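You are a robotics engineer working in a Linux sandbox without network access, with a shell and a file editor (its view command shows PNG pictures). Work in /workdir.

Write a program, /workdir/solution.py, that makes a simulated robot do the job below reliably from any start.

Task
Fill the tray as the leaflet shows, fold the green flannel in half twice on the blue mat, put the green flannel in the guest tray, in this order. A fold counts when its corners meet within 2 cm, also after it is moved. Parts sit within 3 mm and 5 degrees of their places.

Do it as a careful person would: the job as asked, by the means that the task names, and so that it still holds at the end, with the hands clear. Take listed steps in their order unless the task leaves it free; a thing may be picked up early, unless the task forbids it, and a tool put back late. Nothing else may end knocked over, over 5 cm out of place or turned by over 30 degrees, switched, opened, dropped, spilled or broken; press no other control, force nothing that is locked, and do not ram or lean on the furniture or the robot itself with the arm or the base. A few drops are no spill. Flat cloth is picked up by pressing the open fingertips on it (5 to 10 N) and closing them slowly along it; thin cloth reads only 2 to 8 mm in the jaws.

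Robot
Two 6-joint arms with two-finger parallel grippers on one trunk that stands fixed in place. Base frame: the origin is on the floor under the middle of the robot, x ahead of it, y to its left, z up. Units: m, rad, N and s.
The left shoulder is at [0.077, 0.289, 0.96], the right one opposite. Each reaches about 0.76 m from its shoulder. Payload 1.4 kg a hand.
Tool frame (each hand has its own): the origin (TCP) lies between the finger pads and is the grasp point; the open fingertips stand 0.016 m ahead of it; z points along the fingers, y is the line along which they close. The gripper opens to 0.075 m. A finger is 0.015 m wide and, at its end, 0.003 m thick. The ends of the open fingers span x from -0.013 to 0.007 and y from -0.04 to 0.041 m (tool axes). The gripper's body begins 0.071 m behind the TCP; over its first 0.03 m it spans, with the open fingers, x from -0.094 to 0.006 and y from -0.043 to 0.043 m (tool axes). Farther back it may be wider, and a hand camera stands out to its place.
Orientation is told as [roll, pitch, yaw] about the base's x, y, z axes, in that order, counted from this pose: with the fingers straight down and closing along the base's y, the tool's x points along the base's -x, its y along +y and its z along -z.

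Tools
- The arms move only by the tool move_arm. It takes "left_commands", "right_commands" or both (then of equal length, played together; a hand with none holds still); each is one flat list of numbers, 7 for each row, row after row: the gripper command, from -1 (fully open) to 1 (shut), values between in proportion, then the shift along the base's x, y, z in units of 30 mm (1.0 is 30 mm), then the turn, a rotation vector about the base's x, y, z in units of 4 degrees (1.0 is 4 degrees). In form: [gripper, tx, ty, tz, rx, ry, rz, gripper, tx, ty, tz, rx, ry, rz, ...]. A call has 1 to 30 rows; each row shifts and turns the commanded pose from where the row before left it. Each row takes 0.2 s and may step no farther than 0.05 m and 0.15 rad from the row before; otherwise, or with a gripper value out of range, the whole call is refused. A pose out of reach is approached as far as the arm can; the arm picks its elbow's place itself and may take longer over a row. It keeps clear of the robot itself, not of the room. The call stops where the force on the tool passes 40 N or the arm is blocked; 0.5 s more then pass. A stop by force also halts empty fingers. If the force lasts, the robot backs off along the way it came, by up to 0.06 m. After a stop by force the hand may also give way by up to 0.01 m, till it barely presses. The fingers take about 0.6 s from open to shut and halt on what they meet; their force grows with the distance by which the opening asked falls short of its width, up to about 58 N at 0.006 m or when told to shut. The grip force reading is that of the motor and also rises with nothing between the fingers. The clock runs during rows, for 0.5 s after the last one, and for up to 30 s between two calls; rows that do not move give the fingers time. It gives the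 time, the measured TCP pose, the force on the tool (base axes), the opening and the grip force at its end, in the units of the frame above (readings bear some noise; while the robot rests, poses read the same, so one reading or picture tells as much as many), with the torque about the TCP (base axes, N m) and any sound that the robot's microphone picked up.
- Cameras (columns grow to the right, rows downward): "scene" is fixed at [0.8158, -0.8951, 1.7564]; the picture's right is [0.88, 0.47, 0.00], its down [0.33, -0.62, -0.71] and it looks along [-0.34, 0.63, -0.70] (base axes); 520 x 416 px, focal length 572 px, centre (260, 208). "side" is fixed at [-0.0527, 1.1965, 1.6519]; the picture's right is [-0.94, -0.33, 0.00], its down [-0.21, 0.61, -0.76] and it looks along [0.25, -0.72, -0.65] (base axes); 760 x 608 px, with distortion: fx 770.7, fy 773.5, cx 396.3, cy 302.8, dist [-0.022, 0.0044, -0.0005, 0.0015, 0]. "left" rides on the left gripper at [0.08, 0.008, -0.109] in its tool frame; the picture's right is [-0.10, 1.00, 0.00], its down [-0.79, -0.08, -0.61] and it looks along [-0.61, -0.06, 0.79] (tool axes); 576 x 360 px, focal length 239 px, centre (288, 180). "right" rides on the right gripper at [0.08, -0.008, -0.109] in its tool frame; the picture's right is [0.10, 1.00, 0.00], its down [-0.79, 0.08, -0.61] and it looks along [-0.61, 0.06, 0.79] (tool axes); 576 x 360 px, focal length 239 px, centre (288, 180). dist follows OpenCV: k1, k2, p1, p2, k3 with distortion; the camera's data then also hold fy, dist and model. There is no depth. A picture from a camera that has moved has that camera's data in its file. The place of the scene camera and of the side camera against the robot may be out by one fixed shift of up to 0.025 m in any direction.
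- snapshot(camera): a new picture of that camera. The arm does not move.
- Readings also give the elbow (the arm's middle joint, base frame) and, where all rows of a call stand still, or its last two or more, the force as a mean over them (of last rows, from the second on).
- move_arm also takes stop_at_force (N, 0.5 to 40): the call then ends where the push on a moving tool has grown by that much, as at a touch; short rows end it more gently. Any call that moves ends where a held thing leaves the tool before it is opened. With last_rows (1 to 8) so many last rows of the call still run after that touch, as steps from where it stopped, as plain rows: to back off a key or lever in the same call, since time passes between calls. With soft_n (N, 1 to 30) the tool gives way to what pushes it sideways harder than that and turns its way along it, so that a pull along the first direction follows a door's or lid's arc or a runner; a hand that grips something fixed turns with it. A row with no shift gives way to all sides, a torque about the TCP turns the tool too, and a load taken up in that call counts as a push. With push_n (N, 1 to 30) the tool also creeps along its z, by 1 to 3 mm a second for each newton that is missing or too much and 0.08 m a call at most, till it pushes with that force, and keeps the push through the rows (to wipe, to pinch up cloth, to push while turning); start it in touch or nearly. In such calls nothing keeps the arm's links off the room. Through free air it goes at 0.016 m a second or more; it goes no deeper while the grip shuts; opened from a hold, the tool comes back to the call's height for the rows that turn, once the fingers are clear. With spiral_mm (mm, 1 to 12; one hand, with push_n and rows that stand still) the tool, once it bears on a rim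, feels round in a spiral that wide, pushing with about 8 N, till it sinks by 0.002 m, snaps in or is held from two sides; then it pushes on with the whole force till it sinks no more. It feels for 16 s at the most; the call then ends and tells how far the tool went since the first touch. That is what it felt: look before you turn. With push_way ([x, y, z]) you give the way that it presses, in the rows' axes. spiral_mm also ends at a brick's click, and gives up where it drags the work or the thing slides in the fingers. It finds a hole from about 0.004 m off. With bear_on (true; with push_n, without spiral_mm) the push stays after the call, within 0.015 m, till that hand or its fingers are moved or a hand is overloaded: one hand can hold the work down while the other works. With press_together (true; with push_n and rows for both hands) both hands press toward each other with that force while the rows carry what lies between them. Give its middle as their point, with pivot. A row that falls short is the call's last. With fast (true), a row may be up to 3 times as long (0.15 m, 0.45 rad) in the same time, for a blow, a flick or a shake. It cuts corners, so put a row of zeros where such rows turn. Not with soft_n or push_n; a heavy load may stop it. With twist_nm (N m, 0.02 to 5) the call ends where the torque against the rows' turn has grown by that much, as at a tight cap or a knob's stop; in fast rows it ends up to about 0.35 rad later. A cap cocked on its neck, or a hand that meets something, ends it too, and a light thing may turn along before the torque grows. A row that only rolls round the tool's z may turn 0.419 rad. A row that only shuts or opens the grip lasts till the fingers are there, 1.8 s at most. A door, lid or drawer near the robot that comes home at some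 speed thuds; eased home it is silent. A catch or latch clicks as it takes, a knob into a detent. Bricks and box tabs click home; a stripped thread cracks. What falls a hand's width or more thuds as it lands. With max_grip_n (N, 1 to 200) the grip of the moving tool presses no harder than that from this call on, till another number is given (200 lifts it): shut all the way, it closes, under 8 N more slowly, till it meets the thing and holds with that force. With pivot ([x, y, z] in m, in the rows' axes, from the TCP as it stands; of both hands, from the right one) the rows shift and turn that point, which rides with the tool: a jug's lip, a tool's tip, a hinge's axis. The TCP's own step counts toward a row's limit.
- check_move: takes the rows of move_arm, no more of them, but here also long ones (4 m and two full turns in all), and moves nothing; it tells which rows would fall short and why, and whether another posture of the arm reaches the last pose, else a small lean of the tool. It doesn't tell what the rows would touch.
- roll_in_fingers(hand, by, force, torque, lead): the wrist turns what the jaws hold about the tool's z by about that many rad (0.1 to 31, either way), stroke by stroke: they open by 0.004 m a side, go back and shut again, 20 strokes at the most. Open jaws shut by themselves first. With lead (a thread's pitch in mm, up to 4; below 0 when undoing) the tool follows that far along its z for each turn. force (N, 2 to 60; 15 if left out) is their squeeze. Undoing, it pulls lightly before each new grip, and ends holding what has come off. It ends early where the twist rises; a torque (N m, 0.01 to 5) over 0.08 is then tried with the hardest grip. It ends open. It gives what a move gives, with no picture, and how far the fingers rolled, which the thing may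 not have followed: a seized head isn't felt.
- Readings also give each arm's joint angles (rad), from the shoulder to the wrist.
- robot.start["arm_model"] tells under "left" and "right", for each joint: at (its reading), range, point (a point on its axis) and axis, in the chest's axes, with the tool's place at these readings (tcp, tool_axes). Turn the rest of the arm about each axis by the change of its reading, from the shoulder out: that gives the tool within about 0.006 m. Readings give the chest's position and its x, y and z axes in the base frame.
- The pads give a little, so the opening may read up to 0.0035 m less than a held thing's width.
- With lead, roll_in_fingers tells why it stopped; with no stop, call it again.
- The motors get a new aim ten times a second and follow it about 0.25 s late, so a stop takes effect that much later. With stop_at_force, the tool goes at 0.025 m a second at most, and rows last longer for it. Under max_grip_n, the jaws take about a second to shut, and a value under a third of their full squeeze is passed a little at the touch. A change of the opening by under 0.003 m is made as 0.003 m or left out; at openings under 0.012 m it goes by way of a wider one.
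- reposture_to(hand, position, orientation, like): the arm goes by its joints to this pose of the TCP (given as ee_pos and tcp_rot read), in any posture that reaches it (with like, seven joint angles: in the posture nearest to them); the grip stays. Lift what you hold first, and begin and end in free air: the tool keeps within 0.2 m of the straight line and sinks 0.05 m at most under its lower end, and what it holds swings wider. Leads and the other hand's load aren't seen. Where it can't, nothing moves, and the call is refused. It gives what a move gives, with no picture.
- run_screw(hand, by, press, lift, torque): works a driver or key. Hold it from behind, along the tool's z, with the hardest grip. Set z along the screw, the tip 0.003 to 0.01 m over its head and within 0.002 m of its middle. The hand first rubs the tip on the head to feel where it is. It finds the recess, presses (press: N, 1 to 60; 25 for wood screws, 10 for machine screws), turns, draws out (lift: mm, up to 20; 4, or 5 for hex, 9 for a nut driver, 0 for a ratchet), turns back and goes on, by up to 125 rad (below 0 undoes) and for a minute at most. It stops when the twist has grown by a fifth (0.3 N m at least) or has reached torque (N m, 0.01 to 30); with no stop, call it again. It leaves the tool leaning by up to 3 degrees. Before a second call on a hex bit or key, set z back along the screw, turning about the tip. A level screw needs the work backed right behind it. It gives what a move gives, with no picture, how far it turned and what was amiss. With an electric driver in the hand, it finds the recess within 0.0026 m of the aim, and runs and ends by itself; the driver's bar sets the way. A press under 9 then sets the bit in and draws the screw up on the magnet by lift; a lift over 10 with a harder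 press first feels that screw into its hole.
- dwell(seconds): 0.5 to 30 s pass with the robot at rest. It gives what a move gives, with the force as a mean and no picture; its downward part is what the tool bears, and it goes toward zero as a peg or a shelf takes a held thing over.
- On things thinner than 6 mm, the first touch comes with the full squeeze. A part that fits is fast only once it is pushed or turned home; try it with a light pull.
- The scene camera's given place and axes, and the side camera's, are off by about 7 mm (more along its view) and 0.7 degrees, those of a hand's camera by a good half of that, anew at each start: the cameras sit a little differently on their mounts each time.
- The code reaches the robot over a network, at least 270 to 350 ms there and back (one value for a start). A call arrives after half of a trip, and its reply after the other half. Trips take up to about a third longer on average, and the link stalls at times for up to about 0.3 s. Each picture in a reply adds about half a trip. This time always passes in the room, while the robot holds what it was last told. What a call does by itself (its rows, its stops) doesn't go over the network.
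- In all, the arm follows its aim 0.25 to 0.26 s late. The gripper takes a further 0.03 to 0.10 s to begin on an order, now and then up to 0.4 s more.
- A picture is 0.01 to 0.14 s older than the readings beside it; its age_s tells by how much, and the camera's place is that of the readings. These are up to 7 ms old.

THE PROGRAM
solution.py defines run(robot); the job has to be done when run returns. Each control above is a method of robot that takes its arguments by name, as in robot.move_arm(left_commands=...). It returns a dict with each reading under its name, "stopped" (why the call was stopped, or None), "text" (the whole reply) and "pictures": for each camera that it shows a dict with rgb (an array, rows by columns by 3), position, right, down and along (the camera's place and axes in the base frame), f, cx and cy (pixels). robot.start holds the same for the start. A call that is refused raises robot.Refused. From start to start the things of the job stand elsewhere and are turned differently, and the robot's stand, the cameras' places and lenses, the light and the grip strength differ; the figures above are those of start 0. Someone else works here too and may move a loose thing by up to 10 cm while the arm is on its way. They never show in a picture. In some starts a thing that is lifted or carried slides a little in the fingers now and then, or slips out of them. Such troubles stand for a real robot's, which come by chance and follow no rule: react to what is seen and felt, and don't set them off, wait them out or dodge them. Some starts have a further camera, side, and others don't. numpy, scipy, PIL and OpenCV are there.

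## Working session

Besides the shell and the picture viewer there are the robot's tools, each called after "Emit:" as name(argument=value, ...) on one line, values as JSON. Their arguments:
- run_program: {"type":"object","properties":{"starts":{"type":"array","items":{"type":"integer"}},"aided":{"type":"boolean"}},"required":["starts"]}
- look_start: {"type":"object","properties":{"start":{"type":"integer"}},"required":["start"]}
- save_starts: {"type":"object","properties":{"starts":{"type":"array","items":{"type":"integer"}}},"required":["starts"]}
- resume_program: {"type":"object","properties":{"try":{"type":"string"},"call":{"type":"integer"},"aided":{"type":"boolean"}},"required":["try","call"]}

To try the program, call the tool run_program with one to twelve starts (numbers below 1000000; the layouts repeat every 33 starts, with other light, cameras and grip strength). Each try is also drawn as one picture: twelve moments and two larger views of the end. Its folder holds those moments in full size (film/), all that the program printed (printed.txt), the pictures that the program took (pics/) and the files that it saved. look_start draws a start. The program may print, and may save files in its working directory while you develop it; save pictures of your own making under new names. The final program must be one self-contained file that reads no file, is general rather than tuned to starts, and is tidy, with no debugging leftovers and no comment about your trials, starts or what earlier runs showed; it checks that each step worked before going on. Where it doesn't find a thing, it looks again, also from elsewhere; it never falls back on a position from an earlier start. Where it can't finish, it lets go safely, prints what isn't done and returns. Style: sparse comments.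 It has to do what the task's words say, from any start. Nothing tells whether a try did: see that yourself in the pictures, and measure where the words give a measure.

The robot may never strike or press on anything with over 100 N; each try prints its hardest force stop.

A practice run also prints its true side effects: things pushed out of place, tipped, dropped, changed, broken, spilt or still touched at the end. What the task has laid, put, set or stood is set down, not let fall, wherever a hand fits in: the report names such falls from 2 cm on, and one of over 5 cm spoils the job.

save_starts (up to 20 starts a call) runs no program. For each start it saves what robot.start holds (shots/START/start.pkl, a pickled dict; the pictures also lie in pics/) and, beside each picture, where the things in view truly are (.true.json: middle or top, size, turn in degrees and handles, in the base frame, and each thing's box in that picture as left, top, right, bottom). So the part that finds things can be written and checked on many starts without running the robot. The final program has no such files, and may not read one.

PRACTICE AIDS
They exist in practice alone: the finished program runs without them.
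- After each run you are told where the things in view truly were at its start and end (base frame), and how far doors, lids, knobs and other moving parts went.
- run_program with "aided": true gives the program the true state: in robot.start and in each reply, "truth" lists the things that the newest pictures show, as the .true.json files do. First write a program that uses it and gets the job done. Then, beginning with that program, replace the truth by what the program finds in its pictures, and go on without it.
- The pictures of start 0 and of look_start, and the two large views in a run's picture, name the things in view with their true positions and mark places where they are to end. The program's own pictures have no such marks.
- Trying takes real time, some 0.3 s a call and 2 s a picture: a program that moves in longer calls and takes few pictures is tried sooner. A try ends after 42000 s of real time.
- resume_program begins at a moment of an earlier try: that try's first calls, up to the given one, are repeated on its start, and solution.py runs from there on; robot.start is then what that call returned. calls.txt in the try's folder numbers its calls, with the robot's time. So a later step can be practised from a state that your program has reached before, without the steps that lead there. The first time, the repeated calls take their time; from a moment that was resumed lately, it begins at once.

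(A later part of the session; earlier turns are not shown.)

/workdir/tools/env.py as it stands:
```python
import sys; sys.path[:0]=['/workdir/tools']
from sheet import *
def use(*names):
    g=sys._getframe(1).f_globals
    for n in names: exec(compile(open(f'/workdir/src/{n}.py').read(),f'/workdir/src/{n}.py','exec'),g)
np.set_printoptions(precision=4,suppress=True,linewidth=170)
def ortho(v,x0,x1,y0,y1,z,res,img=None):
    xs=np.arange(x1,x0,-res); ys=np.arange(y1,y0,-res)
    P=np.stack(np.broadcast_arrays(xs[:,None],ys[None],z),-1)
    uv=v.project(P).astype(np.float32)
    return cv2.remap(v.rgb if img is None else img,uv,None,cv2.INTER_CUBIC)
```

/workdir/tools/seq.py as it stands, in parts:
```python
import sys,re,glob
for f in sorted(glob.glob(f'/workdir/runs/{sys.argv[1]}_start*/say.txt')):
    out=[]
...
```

```bash
cd /workdir && cat src/dev.py src/z0.py src/z8.py; cat src/world.py; cat mk.sh
```

```text
# ---- development hooks
import pickle, time, traceback, atexit
np.set_printoptions(precision=4, suppress=True, linewidth=170)
LOG = []
def say(*a):
    with open('say.txt', 'a') as f: print(f'[{DEV["n"]} {DEV["t"]:.0f}s]', *a, file=f)
DEV = dict(n=0, t=0.0, truth=None, views=0)
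_call, _picture, _place = Rig.call, Rig.picture, Rig.place_view
def call_(self, control, **kw):
    r = _call(self, control, **kw); DEV['n'] += 1; DEV['t'] = r['t']; DEV['text'] = r['text']
    if r['stopped'] or 'out of reach' in r['text']:
        say('STOP', r['stopped'], [l for l in r['text'].split('\n') if 'reach' in l or 'sound' in l or 'heard' in l], {h: tip_of(a.pose).round(3) for h, a in self.arms.items() if a.grip > .9})
    return r
class Spy:
    def __init__(s, robot): s.r = robot; s.start = robot.start; s.Refused = robot.Refused; DEV['truth'] = robot.start.get('truth')
    def __getattr__(s, n): return getattr(s.r, n)
    def snapshot(s, camera):
        r = s.r.snapshot(camera=camera); DEV['n'] += 1; DEV['truth'] = r.get('truth'); return r
def picture_(self, camera):
    v = _picture(self, camera); v.n = DEV['n']; v.truth = DEV['truth']; v.camera = camera
    if camera not in self.arms: keep(v)
    return v
def keep(v):
    d = {k: w for k, w in v.__dict__.items() if k not in ('colour', 'light', 'blue', 'rgb', 'free', 'hues', 'maps')}
    d['png'] = cv2.imencode('.png', v.rgb)[1]
    with open('views.pkl', 'ab') as f: pickle.dump(d, f)
def place_(self, v):
    _place(self, v); v.world = (self.world.tray.copy(), self.world.mat.copy()); v.cast = np.median(self.casts[v.camera], 0) if self.casts.get(v.camera) else np.zeros(2); keep(v); return v
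Rig.call, Rig.picture, Rig.place_view = call_, picture_, place_
def true_of(name):
    return next((t for t in DEV['truth'] or [] if t['name'] == name and 'centre' in t), None)
_run = run
def run(robot):
    t = time.process_time()
    try: _run(Spy(robot))
    except Exception:
        say(traceback.format_exc())
    say('cpu', time.process_time() - t)

def rebuild(name): return object.__new__(globals()[name])
class Saver(pickle.Pickler):
    def persistent_id(s, o):
        if isinstance(o, type) and globals().get(o.__name__) is o and o.__module__ == Rig.__module__: return o.__name__
        for n in ('TUBE', 'DISH', 'SOAP', 'POT', 'CANDLE', 'LID'):
            if o is globals().get(n, s): return n
        if isinstance(o, Spy): return 'robot'
def save_rig(rig, extra=None):
    with open(f'rig_{DEV["n"]}.pkl', 'wb') as f: Saver(f).dump((rig, extra, DEV['n']))
def load_rig(robot, path):
    u = type('U', (pickle.Unpickler,), {'persistent_load': lambda s, n: robot if n == 'robot' else globals()[n]})(open(path, 'rb'))
    rig, extra, DEV['n'] = u.load()
    return rig, extra
def mine(rig, p):
    """true point -> my frame"""
    t = DEV['tray']
    return np.asarray(p, float) + at(rig.world.tray[:2] - t[:2], 0)

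def flannel(): return true_of('green flannel')
def tell(tag=''):
    t = flannel()
    say(tag, t and {k: t[k] for k in ('centre', 'own_corners', 'top_z', 'lies_open') if k in t})
def begin(robot):
    rig = Rig(robot)
    for t in robot.start.get('truth') or []:
        if t['name'] == 'blue mat': DEV['tray'] = np.array(t.get('top', t.get('centre'))) - [0.025, 0.425, 0]
    rig.first = get_bearings(rig); rig.first = None
    say('world', rig.world.tray, rig.world.mat, DEV.get('tray'))
    return rig
def corners(rig): return np.array([mine(rig, c) for c in flannel()['own_corners']])
def mm(a):
    if isinstance(a, (list, tuple)): return '[' + ' '.join(mm(b) for b in a) + ']'
    if isinstance(a, np.ndarray): return '(' + ','.join(mm(b) for b in a) + ')'
    return '%.0f' % (a * 1000) if isinstance(a, float) else str(a)
def note(tag, f, *a):
    rig = f.rig
    if 'taken' in tag or 'picked' in tag or tag in ('down', 'down2', 'over bay', 'reopening'): rig.picture('scene')
    out = [tag] + [mm(b) for b in a]
    if flannel():
        c = corners(rig); out += ['| T', mm(c - [0, 0, TABLE]), 'open', flannel().get('lies_open')]
        DEV.setdefault('log', []).append((tag, a, c, {h: (arm.pose, arm.opening) for h, arm in rig.arms.items()}))
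        pickle.dump(DEV['log'], open('notes.pkl', 'wb'))
        for arm in rig.arms.values():
            if arm.grip > .9 and arm.opening > .0005:
                d = c - tip_of(arm.pose); k = norm(d).argmin(); out += ['|', arm.hand[0], k, mm(d[k]), 'w%.1f' % (arm.opening * 1000)]
    say(*out)
def spread_of(rig):
    c = corners(rig)[:, :2]
    return mm(np.array([norm(c[i] - c[j]) for i, j in ((0, 1), (1, 2), (2, 3), (3, 0), (0, 2), (1, 3))]))
def resume(robot, path):
    rig, DEV['tray'] = load_rig(robot, '/workdir/runs/' + path)
    return rig

TUNE = dict(xr=0.033, xl=0.033, yr=-0.003, yl=-0.012, y2=0.033, d3=0.065, roll=0.55, z=0.02, open=0.022)
VARIANTS = [dict(roll=0.55, z=0.02, open=0.022), dict(roll=0.55, z=0.02, open=0.022), dict(roll=0.55, z=0.03, open=0.022), dict(roll=0.8, z=0.026, open=0.022)]
def rel(rig, ids):
    c = corners(rig)[ids]
    return mm(c[1:, :2] - c[0, :2]) + ' z' + mm(c[:, 2] - TABLE) + ' max ' + mm(norm(c[:, None, :2] - c[:, :2]).max())
def worst(rig):
    c = corners(rig)[:, :2]; return norm(c[:, None] - c).max()
def peek(f, spot, inward, tag, views=((-0.1, 0.0), (0.5, 0.0))):
    ns = []
    for lean, off in views:
        base = wrap(bearing(inward) + off - facing('left', spot))
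        with contextlib.suppress(Trouble):
            ns.append(f.rig.inspect(f.left, at(spot, f.floor(spot) + 0.012), 0.19, (lean, lean + 0.35), base + np.array([0, -0.4, 0.4, -0.8, 0.8])).n)
    if not ns: f.rig.look(f.left)
    say('peek', tag, *ns)
def one_round(f, rng, ends):
    rig = f.rig
    k = rng.integers(len(VARIANTS)); TUNE.update(VARIANTS[k])
    below = f.fold_once(ends)
    held = [a for a in DEV['log'] if a[0] == 'down'][-1]
    T, T2 = (norm(held[2] - tip_of(held[3][h][0])).argmin() for h in ('right', 'left'))
    ids = [(2 * T - T2) % 4, T, (2 * T2 - T) % 4, T2]
    peek(f, below[1], AHEAD - LEFT, 'F1_2'); peek(f, below[0], AHEAD + LEFT, 'F1_0')
    q = f.survey(0.008).quad()
    c = corners(rig)[ids]; say('F1', k, 'T-B', mm(c[1] - c[0]), "T'-B'", mm(c[3] - c[2]), 'B moved', mm(c[[0, 2], :2] - below), 'ids', *ids)
    if norm((c[1] - c[0])[:2]) > 0.02 or abs((c[3] - c[2])[0]) > 0.018 or rng.random() < 0.3:
        return f.reopen(q)
    save_rig(rig, DEV['tray'])
    f.fold_again(q)
    q = f.survey(0.014, f.station[1] + np.array([-0.05, 0.09])).quad(); say("F2 T,B',T'", rel(rig, ids), 'quad', mm(q - corners(rig)[ids[0], :2]))
    peek(f, q[0], AHEAD + LEFT, 'F2', ((-0.1, 0.0), (0.5, 0.5), (0.5, -0.5)))
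    if worst(rig) > 0.045: return
    save_rig(rig, DEV['tray'])
    f.stow(q)
    centre = carry(flat_pose(rig.world.tray), at(BAY, 0))[:2]
    q = f.survey(0.022, centre[1] + np.array([-0.1, 0.02])).quad()
    say("BAY T,B',T'", rel(rig, ids), 'quad', mm(q - centre))
    peek(f, q[3], AHEAD - LEFT, 'BAY', ((-0.1, 0.0), (0.5, 0.5), (0.5, -0.5)))
def cloth_lab(rig, until):
    f = Flannel(rig)
    rng = np.random.default_rng(int(rig.world.tray[0] * 1e6))
    say('station', f.station, f.mat_corner)
    tries = 0
    while DEV['t'] < until:
        try:
            o = f.survey(); ends = o.near_edge(); note('SURVEY', f, ends and [c.tip - f.station for c in ends], o.area / SHEET ** 2)
            if ends is None or tries > 1 or f.folds:
                tries = 0; f.spread(o); continue
            tries += 1
            one_round(f, rng, ends); tries = 0
        except Trouble as e:
            note('TROUBLE', f, str(e), [t.name for t in traceback.extract_tb(e.__traceback__)[1:5]])
            with contextlib.suppress(Trouble): f.recover()
def fake_fill(rig):
    tray = Fixtures(rig.world)
    for part in kit(tray):
        part.put(part.seat, tray); rig.things.append(part)
    return rig
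def run(robot):
    cloth_lab(fake_fill(begin(robot)), 700)


# ---------------------------------------------------------------- tray and mat

TRAY_HALF, TRAY_HIGH = np.array([0.165, 0.108]), 0.028
BAY, BAY_HALF, BAY_FLOOR = np.array([-0.057, 0.0]), 0.1, 0.008
HOLES = [((0.139, 0.078), 0.016), ((0.139, 0.026), 0.016), ((0.139, -0.026), 0.016), ((0.139, -0.078), 0.013)]
POT_SEAT, DISH_SEAT = (0.081, -0.056), (0.081, 0.048)
POT_FLOOR, DISH_FLOOR, HOLE_FLOOR, TUBE_FLOOR = 0.0147, 0.0205, 0.008, 0.012
MAT_HALF = np.array([0.21, 0.28])
MAT_HUES = np.array([0.158, -0.174])
RIM, FOOT, HOLE, HEM = range(4)


def circle(centre, radius, count):
    a = np.arange(count) * 2 * np.pi / count
    normals = np.c_[np.cos(a), np.sin(a)]
    return np.array(centre) + radius * normals, normals


def oblong(centre, half, step, cut=0.004):
    points, normals = [], []
    for n in np.array([(1.0, 0.0), (-1.0, 0.0), (0.0, 1.0), (0.0, -1.0)]):
        along = np.abs(n[::-1])
        length = along @ half - cut
        for t in np.linspace(-length, length, int(2 * length / step)):
            points.append(centre + n * half + t * along)
            normals.append(n)
    return np.array(points), np.array(normals)


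def table_edges():
    """Rows of: point, the way its wall faces, kind."""
    rows = []

    def add(outline, facing, z, kind):
        points, normals = outline
        rows.append(np.c_[points, np.full(len(points), z), facing * normals, np.tile([0, kind], (len(points), 1))])

    for centre, radius in HOLES:
        add(circle(centre, radius - 0.00015, 24), -1, TRAY_HIGH, HOLE)
    for outline, facing, floor in ((circle(POT_SEAT, 0.0249, 36), -1, POT_FLOOR),
                                   (oblong(DISH_SEAT, np.array([0.028, 0.04]), 0.004), -1, DISH_FLOOR),
                                   (oblong(BAY, np.full(2, BAY_HALF), 0.006, 0.008), -1, BAY_FLOOR),
                                   (oblong((0, 0), TRAY_HALF, 0.007), 1, 0.0)):
        add(outline, facing, TRAY_HIGH, RIM)
        add(outline, facing, floor, FOOT)
    add(oblong((0, 0), MAT_HALF + 0.0001, 0.011), 1, 0.0003, HEM)
    return np.vstack(rows)


EDGES = table_edges()
EDGE_KIND = EDGES[:, 6].astype(int)
ON_MAT = EDGE_KIND == HEM


def placed_edges(tray, mat, chosen=slice(None)):
    rows, on_mat = EDGES[chosen], ON_MAT[chosen, None]
    points = np.where(on_mat, carry(flat_pose(mat), rows[:, :3]), carry(flat_pose(tray), rows[:, :3]))
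    return points, np.where(on_mat, rows[:, 3:6] @ rz(mat[2]).T, rows[:, 3:6] @ rz(tray[2]).T)


def scan_table(view, on_mat, centre, span):
    """Search a picture for the mat or the tray; gives x, y, yaw and how well it matched."""
    step, pad = 0.003, 130
    count = (np.array(span) / step).astype(int)
    xs, ys = (c + step * np.arange(-n - pad, n + pad + 1) for c, n in zip(centre, count))
    z = TABLE + (0 if on_mat else TRAY_HIGH)
    uv = view.project(np.stack(np.broadcast_arrays(xs[:, None], ys[None], z), -1))
    plan = sample(view.blue if on_mat else np.log(view.light), uv)
    slope = slopes(plan, 1.6 if on_mat else 1.0)[..., ::-1] * view.sees(uv, 6)[..., None]
    slope /= np.maximum(norm(slope), 0.035 if on_mat else 0.08)[..., None]
    rows = EDGES[ON_MAT if on_mat else (EDGE_KIND == RIM) | (EDGE_KIND == HOLE)][::2]
    best = (-np.inf, None)
    for yaw in np.radians(np.arange(-20, 20.1, 2.5)):
        points, facing = rows[:, :3] @ rz(yaw).T, rows[:, 3:6] @ rz(yaw).T
        shown = (facing @ unit(view.pose[0] - at(centre, z)) > 0.15) | (rows[:, 6] >= HOLE)
        score = 0
        for (i, j), n in zip(np.round(points[shown, :2] / step).astype(int) + pad, facing[shown, :2].astype(np.float32)):
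            window = slope[i:i + 2 * count[0] + 1, j:j + 2 * count[1] + 1]
            score = score - window[..., 0] * n[0] - window[..., 1] * n[1]
        i, j = np.unravel_index(score.argmax(), score.shape)
        best = max(best, (score[i, j] / shown.sum(), (xs[i + pad], ys[j + pad], yaw)))
    return np.array(best[1]), best[0]


def is_wood(rgb):
    r, g, b = np.moveaxis(rgb, -1, 0)
    return (r > 1.25 * b) & (g > 0.52 * r) & (g < 0.97 * r) & (g > 1.08 * b)


def expected_edges(view, pose, tray, mat):
    points, facing = placed_edges(tray, mat)
    uv = view.project(points, pose)
    shown = ((facing * unit(pose[0] - points)).sum(1) > 0.15) | (EDGE_KIND >= HOLE)
    chosen = np.flatnonzero(shown & view.sees(uv, 4) & (view.local(points, pose)[:, 2] > 0.03))
    normals = view.normals(points[chosen], cross(UP, facing[chosen]), pose)
    outward = ((view.project(points + 1e-4 * facing, pose) - uv)[chosen] * normals).sum(1) > 0
    return chosen, uv[chosen], normals * np.where(outward == (EDGE_KIND[chosen] == FOOT), 1, -1)[:, None]


def find_edges(view, chosen, uv, normals, reach):
    hem = ON_MAT[chosen]
    light, offsets = across(view.light, uv, normals, reach)
    blue = across(view.blue, uv, normals, reach)[0]
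    miss, strength = peaks(rises(np.where(hem[:, None], 1.5 * blue, light / light.mean(1, keepdims=True))), offsets)
    uv = uv + normals * miss[:, None]
    good = (strength > 0.08) & is_wood(sample(view.colour, uv + normals * np.where(hem, -2.5, 2.0)[:, None]))
    return chosen[good], uv[good], normals[good]


def edge_misfit(view, pose, tray, mat, found):
    """Misses in pixels, and their derivatives by the camera's twist, the tray's and the mat's place."""
    chosen, uv, normals = found
    points = placed_edges(tray, mat, chosen)[0]
    pull = view.pull(points, normals, pose)
    places = [np.c_[pull[:, :2], cross(points - at(place, 0), pull)[:, 2]] * (ON_MAT[chosen, None] == is_mat)
              for place, is_mat in ((tray, False), (mat, True))]
    return ((uv - view.project(points, pose)) * normals).sum(1), np.c_[-pull, -cross(points - pose[0], pull), *places]


def edge_weights(miss, scale):
    return 1 / (2.5 * scale) ** 2 / (1 + (miss / scale) ** 2) ** 2


def match_edges(view, pose, tray, mat, spread):
    """The likeliest twist of the camera and shifts of tray and mat, and the edges that bear it out."""
    chosen, uv, normals = expected_edges(view, pose, tray, mat)
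    if len(chosen) < 25:
        return None
    info = np.linalg.inv(spread)
    J = edge_misfit(view, pose, tray, mat, (chosen, uv, normals))[1]
    doubt = np.sqrt(np.percentile((J @ spread * J).sum(1), 80))
    guesses, reaches = [np.zeros(12)], (4, 3, 2, 2)
    if doubt > 2:
        reaches = (9, 7, 5, 4, 3, 2, 2)
        guesses += likely_guesses(view, pose, tray, mat, spread, chosen, normals, min(doubt / 3, 5))
    best = None
    for x in guesses:
        for reach in reaches:
            seen = expected_edges(view, nudged(pose, x), tray + x[6:9], mat + x[9:])
            if len(seen[0]) < 15:
                break
            found = find_edges(view, *seen, reach)
            for scale in (reach / 2, reach / 3, reach / 4):
                miss, J = edge_misfit(view, nudged(pose, x), tray + x[6:9], mat + x[9:], found)
                weight = edge_weights(miss, scale)
                x = x + np.linalg.solve(J.T * weight @ J + info, J.T @ (weight * miss) - info @ x)
        else:
            close = np.abs(miss) < 0.6
            merit = close.sum() - 0.2 * len(seen[0]) - x @ info @ x
            if best is None or merit > best[0]:
                best = merit, x, tuple(a[np.abs(miss) < 1.2] for a in found), seen[0], found[0][close]
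    return best and best[1:]


def likely_guesses(view, pose, tray, mat, spread, chosen, normals, blur):
    keep = EDGE_KIND[chosen] != FOOT
    chosen, normals = chosen[keep][::2], normals[keep][::2]
    points = placed_edges(tray, mat, chosen)[0]
    slope = np.dstack([slopes(np.log(view.light), blur), slopes(1.5 * view.blue, blur)]) * view.free[..., None]
    rng = np.random.default_rng(0)
    xs = rng.multivariate_normal(np.zeros(12), 1.3 * spread, 4000)
    for narrowing in (0.3, 0.15, None):
        moves = np.where(ON_MAT[chosen, None], xs[:, None, 9:11], xs[:, None, 6:8])
        offsets = points + np.pad(moves, ((0, 0), (0, 0), (0, 1))) - (pose[0] + xs[:, None, :3])
        c = offsets @ (Rot.from_rotvec(xs[:, 3:6]).as_matrix() @ pose[1])
        uv = c[..., :2] / np.maximum(c[..., 2:], 1e-3) * view.focal + view.centre
        g = sample(slope, uv)
        g = (np.where(ON_MAT[chosen, None], g[..., 2:], g[..., :2]) * normals).sum(-1)
        order = np.argsort(-(np.clip(g * blur, -0.05, 0.12) * view.sees(uv)).sum(1))
        if narrowing:
            xs = np.repeat(xs[order[:60]], 40, 0) + narrowing * rng.multivariate_normal(np.zeros(12), spread, 2400)
    picked = []
    for k in order[:400]:
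        if len(picked) < 5 and all(norm(uv[k] - uv[j]).mean() > 5 for j in picked):
            picked.append(k)
    return list(xs[picked])


def met_enough(match, count, share):
    return len(match[3]) > max(count, share * len(match[2]))


class World:
    """The arms' flaws and the places of mat and tray, fitted to all hand pictures so far."""

    JITTER = np.diag(np.repeat([0.0005, 0.0012], 3) ** 2)
    ASTRAY = np.diag([0.006, 0.006, 0.006, 0.012, 0.012, 0.012, 0.004, 0.004, 0.02, 1e-5, 1e-5, 1e-5]) ** 2
    FLAWS = {'left': slice(0, 30), 'right': slice(30, 60)}

    def __init__(self, tray, mat):
        self.mean = np.r_[FLAW_MEAN, FLAW_MEAN, mat, tray]
        self.x = self.mean.copy()
        places = np.kron(np.ones((2, 2)), np.diag([0.02, 0.02, 0.015]) ** 2) + np.diag([0.005, 0.005, 0.015] * 2) ** 2
        self.prior = np.zeros((66, 66))
        self.prior[:60, :60], self.prior[60:, 60:] = np.diag(np.tile(FLAW_SPREAD, 2) ** -2), np.linalg.inv(places)
        self.spread = np.linalg.inv(self.prior)
        self.sightings = []

    @property
    def mat(self):
        return self.x[60:63]

    @property
    def tray(self):
        return self.x[-3:]

    def flaws(self, hand):
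        return self.x[self.FLAWS[hand]]

    def tray_may_move(self, by, to=None):
        n = len(self.x)
        start = self.tray if to is None else to
        self.mean = np.r_[self.mean, self.mean[-3:] + start - self.tray]
        self.x = np.r_[self.x, start]
        self.prior = np.pad(self.prior, (0, 3))
        self.prior[n - 3:, n - 3:] += np.kron([[1, -1], [-1, 1]], np.diag(np.array([by, by, 4 * by]) ** -2.0))
        self.solve(1)

    def camera(self, view, tray_at):
        """A hand camera's pose as the fit has it, and the derivative of it, tray and mat by the state."""
        tool, by_flaws = flawed(view.hand, self.flaws(view.hand), *view.state)
        pose = compose(tool, view.mount)
        by_flaws[:3] += cross(by_flaws[3:].T, pose[0] - tool[0]).T
        D = np.zeros((12, len(self.x)))
        D[:6, self.FLAWS[view.hand]] = by_flaws
        D[6:9, tray_at:tray_at + 3] = D[9:, 60:63] = np.eye(3)
        return pose, D

    def sight(self, view, solids):
        """Place a hand's view by the edges in it and learn from it; tells the share of the tray's edges that were met."""
        view.pose, D = self.camera(view, len(self.x) - 3)
        for points in solids:
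            if view.local(points)[:, 2].min() > 0.01:
                view.free[view.hull(points, grow=3)] = 0
        known = D @ self.spread @ D.T
        match = match_edges(view, view.pose, self.tray, self.mat, known + np.pad(self.JITTER, (0, 6)))
        if match is None:
            return None
        if met_enough(match, 25, 0.33):
            self.learn(view, match, known + np.pad(self.JITTER, (0, 6)))
        elif len(match[2]) > 100:
            wider = match_edges(view, view.pose, self.tray, self.mat, known + self.ASTRAY)
            if wider and met_enough(wider, 60, 0.45):
                match = wider
                self.tray_may_move(0.004)
                self.learn(view, match, known + self.ASTRAY)
        on_tray, met = ((~ON_MAT[edges]).sum() for edges in match[2:])
        return met / on_tray if on_tray > 60 else None

    def learn(self, view, match, spread):
        tray_at, x = len(self.x) - 3, match[0]
        self.x = self.x + self.spread @ self.camera(view, tray_at)[1].T @ np.linalg.solve(spread, x)
        own = gap(nudged(view.pose, x), self.camera(view, tray_at)[0])
        self.sightings.append([view.lens(), match[1], tray_at, own])
        self.solve(4 if len(self.sightings) < 15 else 2)
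        view.pose = nudged(self.camera(view, tray_at)[0], self.sightings[-1][3])

    def solve(self, rounds):
        steady = np.linalg.inv(self.JITTER)
        for _ in range(rounds):
            H, g, backs = self.prior.copy(), self.prior @ (self.mean - self.x), []
            for view, found, tray_at, own in self.sightings:
                pose, D = self.camera(view, tray_at)
                miss, J = edge_misfit(view, nudged(pose, own), self.x[tray_at:tray_at + 3], self.mat, found)
                weight = edge_weights(miss, 0.5)
                A, b = J.T * weight @ J, J.T @ (weight * miss)
                K = np.linalg.inv(A[:6, :6] + steady)
                alone = K @ (b[:6] - steady @ own)
                H += D.T @ (A - A[:, :6] @ K @ A[:6]) @ D
                g += D.T @ (b - A[:, :6] @ alone)
                backs.append((alone, K @ A[:6] @ D))
            self.spread = np.linalg.inv(H)
            step = self.spread @ g
            self.x = self.x + step
            for sighting, (alone, follow) in zip(self.sightings, backs):
                sighting[3] = sighting[3] + alone - follow @ step
#!/bin/bash
# usage: mk.sh part part ... (after the core)
cd /workdir; f=""; for n in kin cam world rig "$@"; do f="$f src/$n.py"; done; cat $f > solution.py; python3 -m py_compile solution.py && wc -l solution.py
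```

```bash
cd /workdir && grep -H -E "\] (F1 |F2 |BAY |peek (F2|BAY)|packet taken|end taken|down2|over bay)" runs/041_start*/say.txt | sed 's/runs\/041_//; s/\/say.txt//' | cut -c1-260 | head -50; cat tools/vw.py tools/o1.py tools/c1.py | head -90
```

```text
start10:[290 780s] F1 2 T-B (-2,-5,7) T'-B' (29,-21,2) B moved ((-5,-5),(-3,-1)) ids 1 2 0 3
start27:[204 532s] F1 1 T-B (5,0,21) T'-B' (-11,-19,4) B moved ((2,-6),(-0,-1)) ids 1 2 0 3
start31:[154 398s] F1 1 T-B (-2,9,4) T'-B' (-16,-29,4) B moved ((2,-3),(6,-2)) ids 1 0 2 3
start31:[160 411s] end taken | T ((320,270,11),(323,261,7),(338,568,5),(312,550,12)) open 0.42 | l 2 (-43,36,-6) w6.5
start31:[166 430s] down2 (-2,2,33) 0 | T ((320,271,9),(323,261,5),(345,306,66),(311,282,43)) open 0.23 | l 2 (-40,17,33) w6.5
start31:[172 444s] F2 T,B',T' ((-3,10),(7,7),(-11,21)) z(6,9,49,44) max 24 quad ((-7,-5),(139,-7),(138,156),(-2,157))
start31:[178 452s] peek F2 174 176 178
start31:[184 464s] packet taken | T ((336,270,21),(333,284,5),(412,293,73),(375,273,74)) open 0.2 | l 1 (-42,-37,-15) w13.3
start31:[187 473s] over bay | T ((341,52,182),(362,62,177),(340,-13,213),(344,1,224)) open 0.11 | l 1 (-32,45,-1) w12.2
start31:[194 506s] BAY T,B',T' ((-9,-8),(-10,-36),(-10,-47)) z(15,17,64,53) max 48 quad ((-69,-67),(90,-56),(78,88),(-86,72))
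start31:[200 516s] peek BAY 196 198 200
start5:[174 436s] F1 2 T-B (7,-4,8) T'-B' (-8,-21,14) B moved ((3,-5),(2,0)) ids 2 1 3 0
start8:[281 786s] F1 2 T-B (24,-4,8) T'-B' (-6,-13,6) B moved ((-5,2),(-4,0)) ids 2 3 1 0
start9:[145 364s] F1 0 T-B (11,3,8) T'-B' (-10,-19,2) B moved ((-2,-3),(-3,0)) ids 1 0 2 3
start9:[151 377s] end taken | T ((308,201,11),(296,198,3),(306,504,14),(290,489,20)) open 0.47 | l 2 (-46,39,-2) w8.0
start9:[157 396s] down2 (3,-1,37) 0 | T ((309,200,8),(297,198,3),(304,240,58),(299,202,38)) open 0.25 | l 2 (-57,12,21) w5.3
start9:[163 414s] F2 T,B',T' ((12,2),(1,2),(-3,6)) z(3,8,41,33) max 16 quad ((-3,-2),(151,-6),(154,161),(-9,157))
start9:[167 420s] peek F2 165 167
start9:[173 431s] packet taken | T ((313,203,40),(304,223,12),(324,211,80),(313,216,70)) open 0.22 | l 1 (-45,-36,-12) w12.3
start9:[176 440s] over bay | T ((281,-57,196),(314,-39,179),(288,-82,236),(297,-61,230)) open 0.11 | l 1 (-29,48,-4) w12.0
start9:[183 454s] BAY T,B',T' ((-11,-21),(1,-5),(-3,-3)) z(11,13,27,22) max 24 quad ((-80,-66),(83,-74),(91,82),(-68,94))
start9:[189 464s] peek BAY 185 187 189
start9:[314 792s] F1 1 T-B (1,-2,6) T'-B' (-5,-14,4) B moved ((-2,-2),(-3,-2)) ids 0 1 3 2
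start9:[320 805s] end taken | T ((299,199,3),(299,200,9),(284,474,49),(301,502,20)) open 0.47 | l 3 (-48,35,3) w6.5
start9:[326 825s] down2 (2,1,38) 0 | T ((299,199,3),(298,199,9),(333,202,14),(304,234,71)) open 0.25 | l 2 (-27,-29,-24) w5.7
start9:[332 838s] F2 T,B',T' ((-1,0),(-3,1),(33,3)) z(3,9,47,14) max 36 quad ((-3,-3),(149,-10),(148,158),(-14,154))
start9:[338 846s] peek F2 334 336 338
start9:[344 858s] packet taken | T ((307,233,13),(303,222,18),(312,206,54),(320,205,71)) open 0.21 | l 0 (-39,-27,-11) w11.2
start9:[347 867s] over bay | T ((322,-46,186),(311,-41,187),(289,-58,209),(289,-65,224)) open 0.12 | l 0 (-22,41,1) w10.7
start9:[354 881s] BAY T,B',T' ((-16,-22),(-12,-7),(-11,-4)) z(11,20,33,20) max 27 quad ((-73,-62),(92,-68),(86,93),(-71,90))
start9:[360 891s] peek BAY 356 358 360
from env import *
use('kin','cam','world')
def views(run,ns=None):
    out=[]
    with open((glob.glob(f'/workdir/runs/{run}/views.pkl') or glob.glob(f'/workdir/runs/{run}*/views.pkl'))[0],'rb') as f:
        while True:
            try: d=pickle.load(f)
            except EOFError: break
            if ns is not None and d['n'] not in ns: continue
            v=object.__new__(View); v.__dict__.update(d); v.maps={}; v.rgb=cv2.imdecode(d['png'],1)
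            v.colour = v.rgb.astype(np.float32) + 4
            v.light = v.colour[..., 0] + v.colour[..., 1]
            v.blue = (v.colour[..., 2] - v.colour[..., 0]) / (1.5 * np.percentile(v.colour[::4, ::4], 75))
            v.free = np.ones(v.rgb.shape[:2], np.uint8)
            logs=np.log(cv2.GaussianBlur(v.colour,(0,0),0.8)); v.hues=(logs[...,1:2]-logs[...,::2]-getattr(v,'cast',0)).astype(np.float32)
            if hasattr(v,'mount'): v.mask_gripper(v.mount,v.opening)
            out.append(v)
    return out
def tile(v,w=400,h=260):
    im=v.rgb
    if v.camera in('scene','side'):
        t=[t for t in v.truth or [] if t['name']=='green flannel']
        c=v.project(np.array(t[0]['centre']) if t else np.array([.38,.33,.8]))
        s=0.5*v.focal[0]/norm(v.pose[0]-[.38,.33,.8])/h*1.1
        return cv2.warpAffine(im,np.array([[s,0,c[0]-s*w/2],[0,s,c[1]-s*h/2]]),(w,h),flags=cv2.WARP_INVERSE_MAP|cv2.INTER_CUBIC)
    return cv2.resize(im,(w,round(w*360/576)),interpolation=cv2.INTER_AREA)
if __name__=='__main__':
    V=views(sys.argv[1],[int(n) for n in sys.argv[2].split(',') if n] if ',' in sys.argv[2] else range(int(sys.argv[2]),int(sys.argv[3])+1))
    if ',' in sys.argv[2]: ns=[int(n) for n in sys.argv[2].split(',') if n]; V=[v for v in V if v.n in ns]
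    else:
        lo,hi=int(sys.argv[2]),int(sys.argv[3])
        cams=sys.argv[4].split(',') if len(sys.argv)>4 else None
        V=[v for v in V if lo<=v.n<=hi and (cams is None or v.camera in cams)]
    V=V[:24]
    sheet([tile(v) for v in V],min(4,len(V)),'/workdir/v/a.png',1,[f'{v.n} {v.camera}' for v in V]); print([v.n for v in V])
from vw import *
use('rig','outline')
from c1 import tcorners
import types,os
def outline_of(run,ns,height=.005,near=None):
    V=views(run,ns); w=types.SimpleNamespace(tray=V[-1].world[0],mat=V[-1].world[1])
    return Outline(w,V,height,near),V,w
def draw(o,V,w,s=None,res=.0013):
    x0,y0=w.mat[:2]-MAT_HALF-[.05,.1]; x1,y1=x0+.48,y0+.56
    ims=[]
    for v in V:
        xs=np.arange(x1,x0,-res); ys=np.arange(y1,y0,-res)
        P=np.stack(np.broadcast_arrays(xs[:,None],ys[None],TABLE+.005),-1); uv=v.project(P)
        ims.append((ortho(v,x0,x1,y0,y1,TABLE+.005,res),v.sees(uv)&(v.local(P)[...,2]>.03),norm(P-v.pose[0])))
    D=np.array([np.where(m,d,9) for _,m,d in ims]); k=D.argmin(0); im=np.take_along_axis(np.array([i for i,_,_ in ims]),k[None,...,None],0)[0].copy()
    im=np.ascontiguousarray(np.clip(im*(170/np.percentile(im[...,1],90)),0,255).astype(np.uint8))
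    px=lambda p:(int(round((y1-p[1])/res)),int(round((x1-p[0])/res)))
    if o.found:
        for p,h in zip(o.points[::2],o.hidden[::2]): cv2.circle(im,px(p),0,(255,0,0) if h else (255,255,255),-1)
        for c in o.corners(): cv2.circle(im,px(c.tip),6,(255,255,0) if c.square else (255,80,80),1)
    if s is not None and V[-1].truth and any(t['name']=='green flannel' for t in V[-1].truth):
        for c in tcorners(V[-1],s): cv2.circle(im,px(c),2,(255,0,255),-1)
    return im
if __name__=='__main__':
    ims=[];lab=[]
    for a in sys.argv[1:]:
        run,s,ns=a.split(':')
        for n in ns.split(','):
            n=int(n); o,V,w=outline_of(f'{run}_start{s}',[n-2,n]); ims.append(draw(o,V,w,int(s))); lab.append(f'{s}:{n}')
            if os.environ.get('V'): print(s,n,[(c.tip.round(3).tolist(),round(np.degrees(c.angle)),round(c.blunt*1e3,1),round(c.bent*1e3,1),c.seen) for c in o.corners()])
    sheet(ims,min(4,len(ims)),'../v/a.png',1,lab)
from vw import *
def tcorners(v,s):
    t=[t for t in v.truth if t['name']=='green flannel'][0]; T=truth(s); tray=np.array(T['blue mat']['top'])-[.025,.425,0]
    w=v.world[0]; return np.array([rz(w[2])@(np.array(c)-at(tray,0))+at(w,0) for c in t['own_corners']])
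def crop(v,c,half,size,gain=True):
    u=v.project(c); s=2*half*v.focal[0]/v.local(c)[2]/size
    M=np.array([[s,0,u[0]-s*size/2],[0,s,u[1]-s*size/2]])
    im=cv2.warpAffine(v.rgb,M,(size,size),flags=cv2.WARP_INVERSE_MAP|cv2.INTER_CUBIC)
    if gain: im=np.clip(im*(150/np.percentile(im[...,1],70)),0,255).astype(np.uint8)
    return im,(lambda uv:(uv-M[:,2])/s)
if __name__=='__main__':
    ims=[];lab=[]; half=float(sys.argv[1])
    for a in sys.argv[2:]:
        run,s,ns=a.split(':')
        for v in views(f'{run}_start{s}',[int(n) for n in ns.split(',')]):
            C=tcorners(v,int(s)); im,f=crop(v,np.median(C,0),half,400)
            for u,col in zip(f(v.project(C)),((255,0,0),(255,255,0),(0,255,255),(255,0,255))): cv2.circle(im,tuple(np.round(u).astype(int)),2,col,-1)
            ims.append(im[::-1,::-1]); lab.append(f'{s}:{v.n}')
    sheet(ims,min(5,len(ims)),'../v/a.png',1,lab)
```

```bash
cd /workdir && cat src/z6.py | head -150; ls runs | tail -30 | tr '\n' ' '
```

```text
TUNE = dict(x=0.033, yr=-0.003, yl=-0.012, y2=0.033, in2=0.02, w2=0.06, sh2=0.026, d2=0.07)
def rel(rig, ids):
    c = corners(rig)[ids]
    return mm(c[1:, :2] - c[0, :2]) + ' z' + mm(c[:, 2] - TABLE) + ' max ' + mm(norm(c[:, None, :2] - c[:, :2]).max())
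def worst(rig):
    c = corners(rig)[:, :2]; return norm(c[:, None] - c).max()
class Lab(Flannel):
    def peek(self, spot, inward, tag, views=((-0.1, 0.0), (0.5, 0.0))):
        ns = []
        for lean, off in views:
            base = wrap(bearing(inward) + off - facing('left', spot))
            with contextlib.suppress(Trouble):
                ns.append(self.rig.inspect(self.left, at(spot, self.floor(spot) + 0.012), 0.19, (lean, lean + 0.35), base + np.array([0, -0.4, 0.4, -0.8, 0.8])).n)
        if not ns: self.rig.look(self.left)
        say('peek', tag, *ns)
    def press(self, spots, top, force=4.0, shift=None):
        rig = self.rig
        poses = {arm: self.hold(arm, at(spot, self.floor(spot) + top), ACROSS if len(spots) > 1 else facing('left', spot)) for arm, spot in spots.items()}
        if len(spots) == 1: rig.travel(self.left, shifted(poses[self.left], 0.06 * UP), opening=0)
        rig.follow({arm.hand: [shifted(pose, 0.05 * UP), shifted(pose, 0.025 * UP)] for arm, pose in poses.items()}, 0.02, {arm.hand: 1.0 for arm in poses})
        aims = {arm: shifted(pose, 0.7 * at(shifted(pose, 0.025 * UP)[0] - arm.pose[0], 0) - (0.003 + force * arm.give(pose)) * UP) for arm, pose in poses.items()}
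        rig.follow({arm.hand: [aim] for arm, aim in aims.items()}, 0.01, rest=1)
        if shift is not None:
            arm = self.left; goal = arm.pose[0][:2] + shift
            say('pressed', mm(tip_of(arm.pose) - at(spots[arm], TABLE)))
            for _ in range(3):
                miss = goal - arm.pose[0][:2]
                if norm(miss) < 0.002: break
                aims[arm] = shifted(aims[arm], at(miss, 0)); rig.line(arm, aims[arm], pace=0.006, rest=1)
            say('slid', mm(shift), 'miss', mm(goal - arm.pose[0][:2]))
        rig.follow({arm.hand: [shifted(arm.pose, 0.02 * UP), shifted(pose, 0.06 * UP)] for arm, pose in poses.items()}, 0.02)
    def lift_packet(self, quad, d, style):
        left = self.left
        ahead = unit(quad[1] - quad[0] + quad[2] - quad[3]); along = left_of(ahead)
        if style == 'corner':
            ahead = unit(ahead + along); spot = quad[0] + 0.029 * ahead
        else:
            spot = quad[0] + d * unit(quad[3] - quad[0]) + 0.026 * ahead
        sign = -1 if style == 'corner' else 1
        heading = bearing(sign * left_of(ahead))
        shift = 0.0 if style == 'sym' else 0.03
        self.take(left, self.pinch_pose(left, spot, heading, 0.011, roll=0.2 * sign), JAW, force=8.0, shift=at(shift * ahead, 0))
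        say('packet taken w', '%.1f' % (left.opening * 1000))
        more = 0.045 * (style == 'corner')
        self.carry({left: [at(spot + a * ahead, TABLE + z) for a, z in ((shift, 0.045), (0.06, 0.12), (0.08 + more / 2, 0.18 + more))]}, pace=0.02)
        return heading
    def lay_packet(self, centre, yaw, d, style, release):
        """yaw: direction from the corner stack along the pinched hem"""
        left = self.left
        along = towards(yaw); ahead = -left_of(along); floor = self.floor(centre); more = 0
        if style == 'corner':
            ahead = unit(ahead + along); along = left_of(ahead); more = 0.033; origin = centre
        else:
            origin = centre + (d - 0.079) * along
        sign = -1 if style == 'corner' else 1
        heading = bearing(sign * along)
        path = ((0.085 + more, 0.175 + 2 * more), (0.085 + more, 0.135 + 2 * more), (0.04 + more, 0.115 + 2 * more), (-0.02 - more / 2, 0.065 + more / 2), (-0.04 - more, 0.04))
        points = [at(origin + a * ahead, floor + z) for a, z in path]
        self.carry({left: points[:1]}, {left: heading}, pace=0.025, rest=2)
        self.rig.picture('scene'); c = corners(self.rig) - tip_of(left.pose); say('hanging', mm(c), 'n', DEV['n'])
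        self.carry({left: points[1:]}, pace=0.015)
        end = origin - (0.045 + more) * ahead
        if release == 'plain':
            self.carry({left: [at(end, floor + 0.022)]}, pace=0.015)
            self.let_go(left, width=0.06)
        else:
            def glide(*path): self.rig.line(left, *[self.rolled(left, at(end + a * ahead, floor + z), heading, 0.55 * sign) for a, z in path], pace=0.012)
            glide((0, 0.026)); self.jaws([left], left.opening + 0.02, 4); glide((-0.035, 0.036), (-0.042, 0.055))
            self.move({left: [at(tip_of(left.aimed()), floor + 0.1)]})
    def pick_top(self, corner, ways):
        for a, b in (ways, ways[::-1]):
            pose = self.pinch_along(self.left, corner + 0.06 * a + 0.024 * b, a, 0.02, 0.3)
            if pose: break
        self.take(self.left, pose, 0.058, force=5.0)
        say('top taken w', '%.1f' % (self.left.opening * 1000))
    def pick(self, outline, top_layer):
        if DEV.get('stack') is None: return Flannel.pick(self, outline, top_layer)
        self.pick_top(*DEV.pop('stack'))

def one_round(f, rng, ends):
    rig = f.rig; left, right = f.left, f.right
    below = f.fold_once(ends)
    held = [a for a in DEV['log'] if a[0] == 'down'][-1]
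    T, T2 = (norm(held[2] - tip_of(held[3][h][0])).argmin() for h in ('right', 'left'))
    ids = [(2 * T - T2) % 4, T, (2 * T2 - T) % 4, T2]
    def f1(tag):
        c = corners(rig)[ids]; say(tag, 'T-B', mm(c[1] - c[0]), "T'-B'", mm(c[3] - c[2]), 'B moved', mm(c[[0, 2], :2] - below)); return c
    rig.look(right); rig.look(left); f1('F1 laid')
    along = unit(below[1] - below[0]); ahead = -left_of(along)
    if rng.random() < 0.7:
        f.press({right: below[0] + 0.03 * ahead + 0.012 * along, left: below[1] + 0.03 * ahead - 0.025 * along}, 0.008)
        rig.look(left); f1('F1 patted')
    rig.park(right)
    for k, side, want in ((2, -1, -0.016), (0, 1, -0.004)):
        inward = ahead + side * along
        for again in range(3):
            f.peek(below[k // 2], inward, f'F1_{k}', ((-0.1, 0.0), (0.5, 0.0)) if again == 0 else ((-0.1, 0.0),))
            c = f1('F1 seen'); err = c[k, :2] + want * along - c[k + 1, :2]
            if norm(err) < 0.006 or norm(err) > 0.04 or again == 2: break
            f.press({left: c[k + 1, :2] + 0.011 * inward}, 0.008, shift=err)
    o = f.survey(0.008); q = o.quad(); f1('F1 final')
    save_rig(rig, DEV['tray'])
    TUNE.update(d2=rng.choice([0.055, 0.07])); w = rng.choice([0.06, 0.075]); TUNE.update(w2=w, in2=w / 2 - 0.01, sh2=w / 2 - 0.004)
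    say('TUNE2', mm(float(TUNE['d2'])), mm(float(w)))
    f.fold_again(q)
    o = f.survey(0.014, f.station[1] + np.array([-0.05, 0.09])); q = o.quad(); say("F2 T,B',T'", rel(rig, ids), 'quad', mm(q - corners(rig)[ids[0], :2]))
    f.peek(q[0], AHEAD + LEFT, 'F2')
    save_rig(rig, DEV['tray'])
    DEV['stack'] = q[0], (LEFT, AHEAD)
    for k in range(3):
        if worst(rig) > 0.04: return
        style, d = [('edge', 0.075), ('edge', 0.048), ('edge', 0.022), ('corner', 0.0), ('sym', 0.048)][rng.choice(5, p=[.2, .3, .2, .15, .15])]
        release = rng.choice(['plain', 'rolled'])
        before = rel(rig, ids); DEV['stack'] = None
        f.lift_packet(q, d, style)
        if k < 2:
            centre = np.maximum(f.station + [0.085, 0.1], [0.39, 0])
            f.lay_packet(centre, ACROSS, d, style, release)
            q = f.survey(0.014, centre[1] + np.array([-0.14, 0.0])).quad(); stack = q[0], (LEFT, AHEAD)
        else:
            centre = carry(flat_pose(rig.world.tray), at(BAY, 0))[:2]
            if style == 'corner': release = 'plain'
            f.lay_packet(centre, rig.world.tray[2] + ACROSS * (style == 'corner'), d, style, release)
            q = f.survey(0.022, centre[1] + np.array([-0.1, 0.02])).quad(); stack = (q[3], (AHEAD, -LEFT)) if style != 'corner' else (q[0], (AHEAD, LEFT))
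        say('CARRY', k, style, mm(d), release, '\n   ', before, '\n   ', rel(rig, ids), 'quad', mm(q - centre))
        DEV['stack'] = stack
        f.peek(stack[0], sum(stack[1]), f'C{k}')

def run(robot):
    rig = begin(robot); f = Lab(rig)
    rng = np.random.default_rng(int(rig.world.tray[0] * 1e6))
    say('station', f.station, f.mat_corner)
    top, tries = False, 0
    while DEV['t'] < 1150:
        try:
            if DEV.get('stack') is not None:
                tries = 0; f.spread(None, True); continue
            o = f.survey(); ends = o.near_edge(); note('SURVEY', f, ends, o.area / SHEET ** 2)
            if ends is None or tries > 1:
                was, tries = top, 0
                top = not top and o.area < 0.55 * SHEET ** 2
                f.spread(o, was and o.area < 0.55 * SHEET ** 2); continue
            tries += 1
            one_round(f, rng, ends); top = False
        except Trouble as e:
            note('TROUBLE', f, str(e), [t.name for t in traceback.extract_tb(e.__traceback__)[1:4]]); f.recover()
037_start31 038_start31 039_start0 039_start10 039_start11 039_start15 039_start18 039_start2 039_start27 039_start31 039_start4 039_start5 039_start6 039_start9 040_start0 040_start2 040_start4 040_start5 041_start0 041_start10 041_start11 041_start15 041_start2 041_start20 041_start27 041_start31 041_start5 041_start6 041_start8 041_start9 
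```

```bash
cd /workdir && grep -H -A2 -E "\] CARRY" runs/039_start*/say.txt | sed 's/runs\/039_//; s/\/say.txt//' | grep -v '^--' | cut -c1-150 | head -70; grep -H -E "\] F2 " runs/039_start*/say.txt | sed 's/runs\/039_//; s/\/say.txt//' | cut -c1-120 | head -20
```

```text
start0:[185 431s] CARRY 0 edge 75 plain 
start0-    ((8,1),(-4,-5),(-6,-14)) z(3,8,33,27) max 21 
start0-    ((10,-8),(-3,-7),(-4,-19)) z(3,7,16,6) max 19 quad ((-108,-79),(52,-79),(62,82),(-97,95))
start0:[205 469s] CARRY 1 edge 48 plain 
start0-    ((10,-8),(-3,-7),(-4,-19)) z(3,7,16,6) max 19 
start0-    ((3,-9),(-10,-4),(-11,-16)) z(3,6,13,3) max 19 quad ((-104,-75),(55,-85),(81,75),(-81,93))
start0:[226 515s] CARRY 2 edge 75 rolled 
start0-    ((3,-9),(-10,-4),(-11,-16)) z(3,6,13,3) max 19 
start0-    ((-12,-9),(-12,7),(-20,0)) z(11,14,31,12) max 20 quad ((-75,-54),(90,-56),(83,106),(-83,105))
start0:[497 1262s] CARRY 0 corner 0 plain 
start0-    ((21,-10),(2,0),(-2,4)) z(3,11,24,12) max 27 
start0-    ((25,-13),(1,-6),(3,-2)) z(3,12,23,16) max 28 quad ((-97,-92),(62,-106),(84,57),(-84,66))
start0:[518 1310s] CARRY 1 edge 48 rolled 
start0-    ((25,-13),(1,-6),(3,-2)) z(3,12,23,16) max 28 
start0-    ((26,-26),(-5,-1),(-1,-4)) z(2,10,13,9) max 40 quad ((-180,-81),(-12,-119),(22,41),(-143,77))
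start0:[537 1353s] CARRY 2 edge 22 rolled 
start0-    ((26,-26),(-5,-1),(-1,-4)) z(2,10,13,9) max 40 
start0-    ((-24,-22),(7,18),(4,6)) z(32,23,41,38) max 51 quad ((-110,-54),(51,-86),(86,82),(-62,127))
start11:[176 479s] CARRY 0 edge 22 plain 
start11-    ((7,-4),(-4,-9),(-12,-11)) z(3,8,16,6) max 20 
start11-    ((8,-8),(-2,-9),(-7,-10)) z(3,11,19,9) max 15 quad ((-94,-66),(60,-106),(116,47),(-47,75))
start11:[196 517s] CARRY 1 edge 48 plain 
start11-    ((8,-8),(-2,-9),(-7,-10)) z(3,11,19,9) max 15 
start11-    ((10,-8),(1,-10),(-2,-14)) z(3,10,19,10) max 14 quad ((-114,-75),(45,-96),(77,65),(-85,71))
start11:[216 559s] CARRY 2 edge 48 plain 
start11-    ((10,-8),(1,-10),(-2,-14)) z(3,10,19,10) max 14 
start11-    ((-7,-16),(-10,-8),(-14,-3)) z(16,16,25,15) max 17 quad ((-87,-60),(75,-75),(68,94),(-84,97))
start18:[381 978s] CARRY 0 edge 48 rolled 
start18-    ((4,-1),(-2,2),(-5,3)) z(3,9,22,14) max 10 
start18-    ((-1,-10),(-17,9),(-14,2)) z(3,8,12,7) max 25 quad ((-122,-75),(49,-97),(78,60),(-82,88))
start18:[399 1020s] CARRY 1 corner 0 plain 
start18-    ((-1,-10),(-17,9),(-14,2)) z(3,8,12,7) max 25 
start18-    ((5,-11),(-17,8),(-12,2)) z(4,11,15,8) max 29 quad ((-96,-97),(73,-92),(80,72),(-80,73))
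start18:[420 1067s] CARRY 2 edge 75 rolled 
start18-    ((5,-11),(-17,8),(-12,2)) z(4,11,15,8) max 29 
start18-    ((-60,66),(-25,80),(-34,80)) z(11,15,28,11) max 89 quad ((-89,-39),(75,-79),(106,64),(-71,121))
start31:[174 448s] CARRY 0 corner 0 plain 
start31-    ((-4,-4),(-8,-9),(-16,-8)) z(3,7,17,10) max 18 
start31-    ((-10,-142),(-21,-140),(-22,-145)) z(12,3,12,3) max 147 quad ((-112,-90),(63,-102),(63,71),(-41,129))
start6:[315 865s] CARRY 0 corner 0 plain 
start6-    ((15,-16),(8,-26),(15,-18)) z(3,3,48,36) max 27 
start6-    ((-17,-15),(5,-21),(5,-12)) z(3,3,49,39) max 23 quad ((-89,-90),(52,-92),(48,85),(-95,72))
start6:[336 905s] CARRY 1 edge 75 plain 
start6-    ((-17,-15),(5,-21),(5,-12)) z(3,3,49,39) max 23 
start6-    ((-11,-20),(9,-44),(11,-38)) z(3,3,47,39) max 45 quad ((-105,-69),(40,-94),(59,83),(-79,93))
start9:[228 597s] CARRY 0 edge 48 rolled 
start9-    ((13,-4),(26,-6),(-5,-16)) z(7,9,38,28) max 33 
start9-    ((3,-14),(31,-17),(-2,-26)) z(3,6,22,11) max 35 quad ((-183,-91),(-10,-103),(6,55),(-157,76))
start0:[165 393s] F2 T,B',T' ((8,1),(-4,-5),(-6,-14)) z(3,8,33,27) max 21 quad ((-8,-18),(154,-23),(158,141),(-6,154))
start0:[479 1216s] F2 T,B',T' ((21,-10),(2,0),(-2,4)) z(3,11,24,12) max 27 quad ((-1,-8),(161,-39),(194,119),(25,152))
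start10:[202 558s] F2 T,B',T' ((-6,3),(25,24),(-18,9)) z(3,16,34,16) max 46 quad ((-22,1),(132,-21),(153,143),(2,165))
start11:[158 437s] F2 T,B',T' ((7,-4),(-4,-9),(-12,-11)) z(3,8,16,6) max 20 quad ((-10,-18),(153,-39),(172,132),(13,152)
start18:[359 934s] F2 T,B',T' ((4,-1),(-2,2),(-5,3)) z(3,9,22,14) max 10 quad ((-5,-6),(156,3),(153,164),(-9,157))
start31:[154 400s] F2 T,B',T' ((-4,-4),(-8,-9),(-16,-8)) z(3,7,17,10) max 18 quad ((-17,-17),(149,-34),(159,134),(4,150)
start4:[199 545s] F2 T,B',T' ((7,8),(-15,-7),(-4,-16)) z(3,8,20,11) max 27 quad ((-19,-23),(147,-34),(162,141),(-8,149))
start6:[295 815s] F2 T,B',T' ((15,-16),(8,-26),(15,-18)) z(3,3,48,36) max 27 quad ((-10,-22),(137,-48),(151,127),(10,142
start9:[207 555s] F2 T,B',T' ((13,-4),(26,-6),(-5,-16)) z(7,9,38,28) max 33 quad ((3,-10),(162,-24),(164,145),(-1,150))
```

```bash
cd /workdir/tools && python3 c1.py 0.07 041:31:174,176,178,196,198,200 041:9:165,167,185,187,189,334,336,338,356,358,360 && echo ok
```

```text
ok
```

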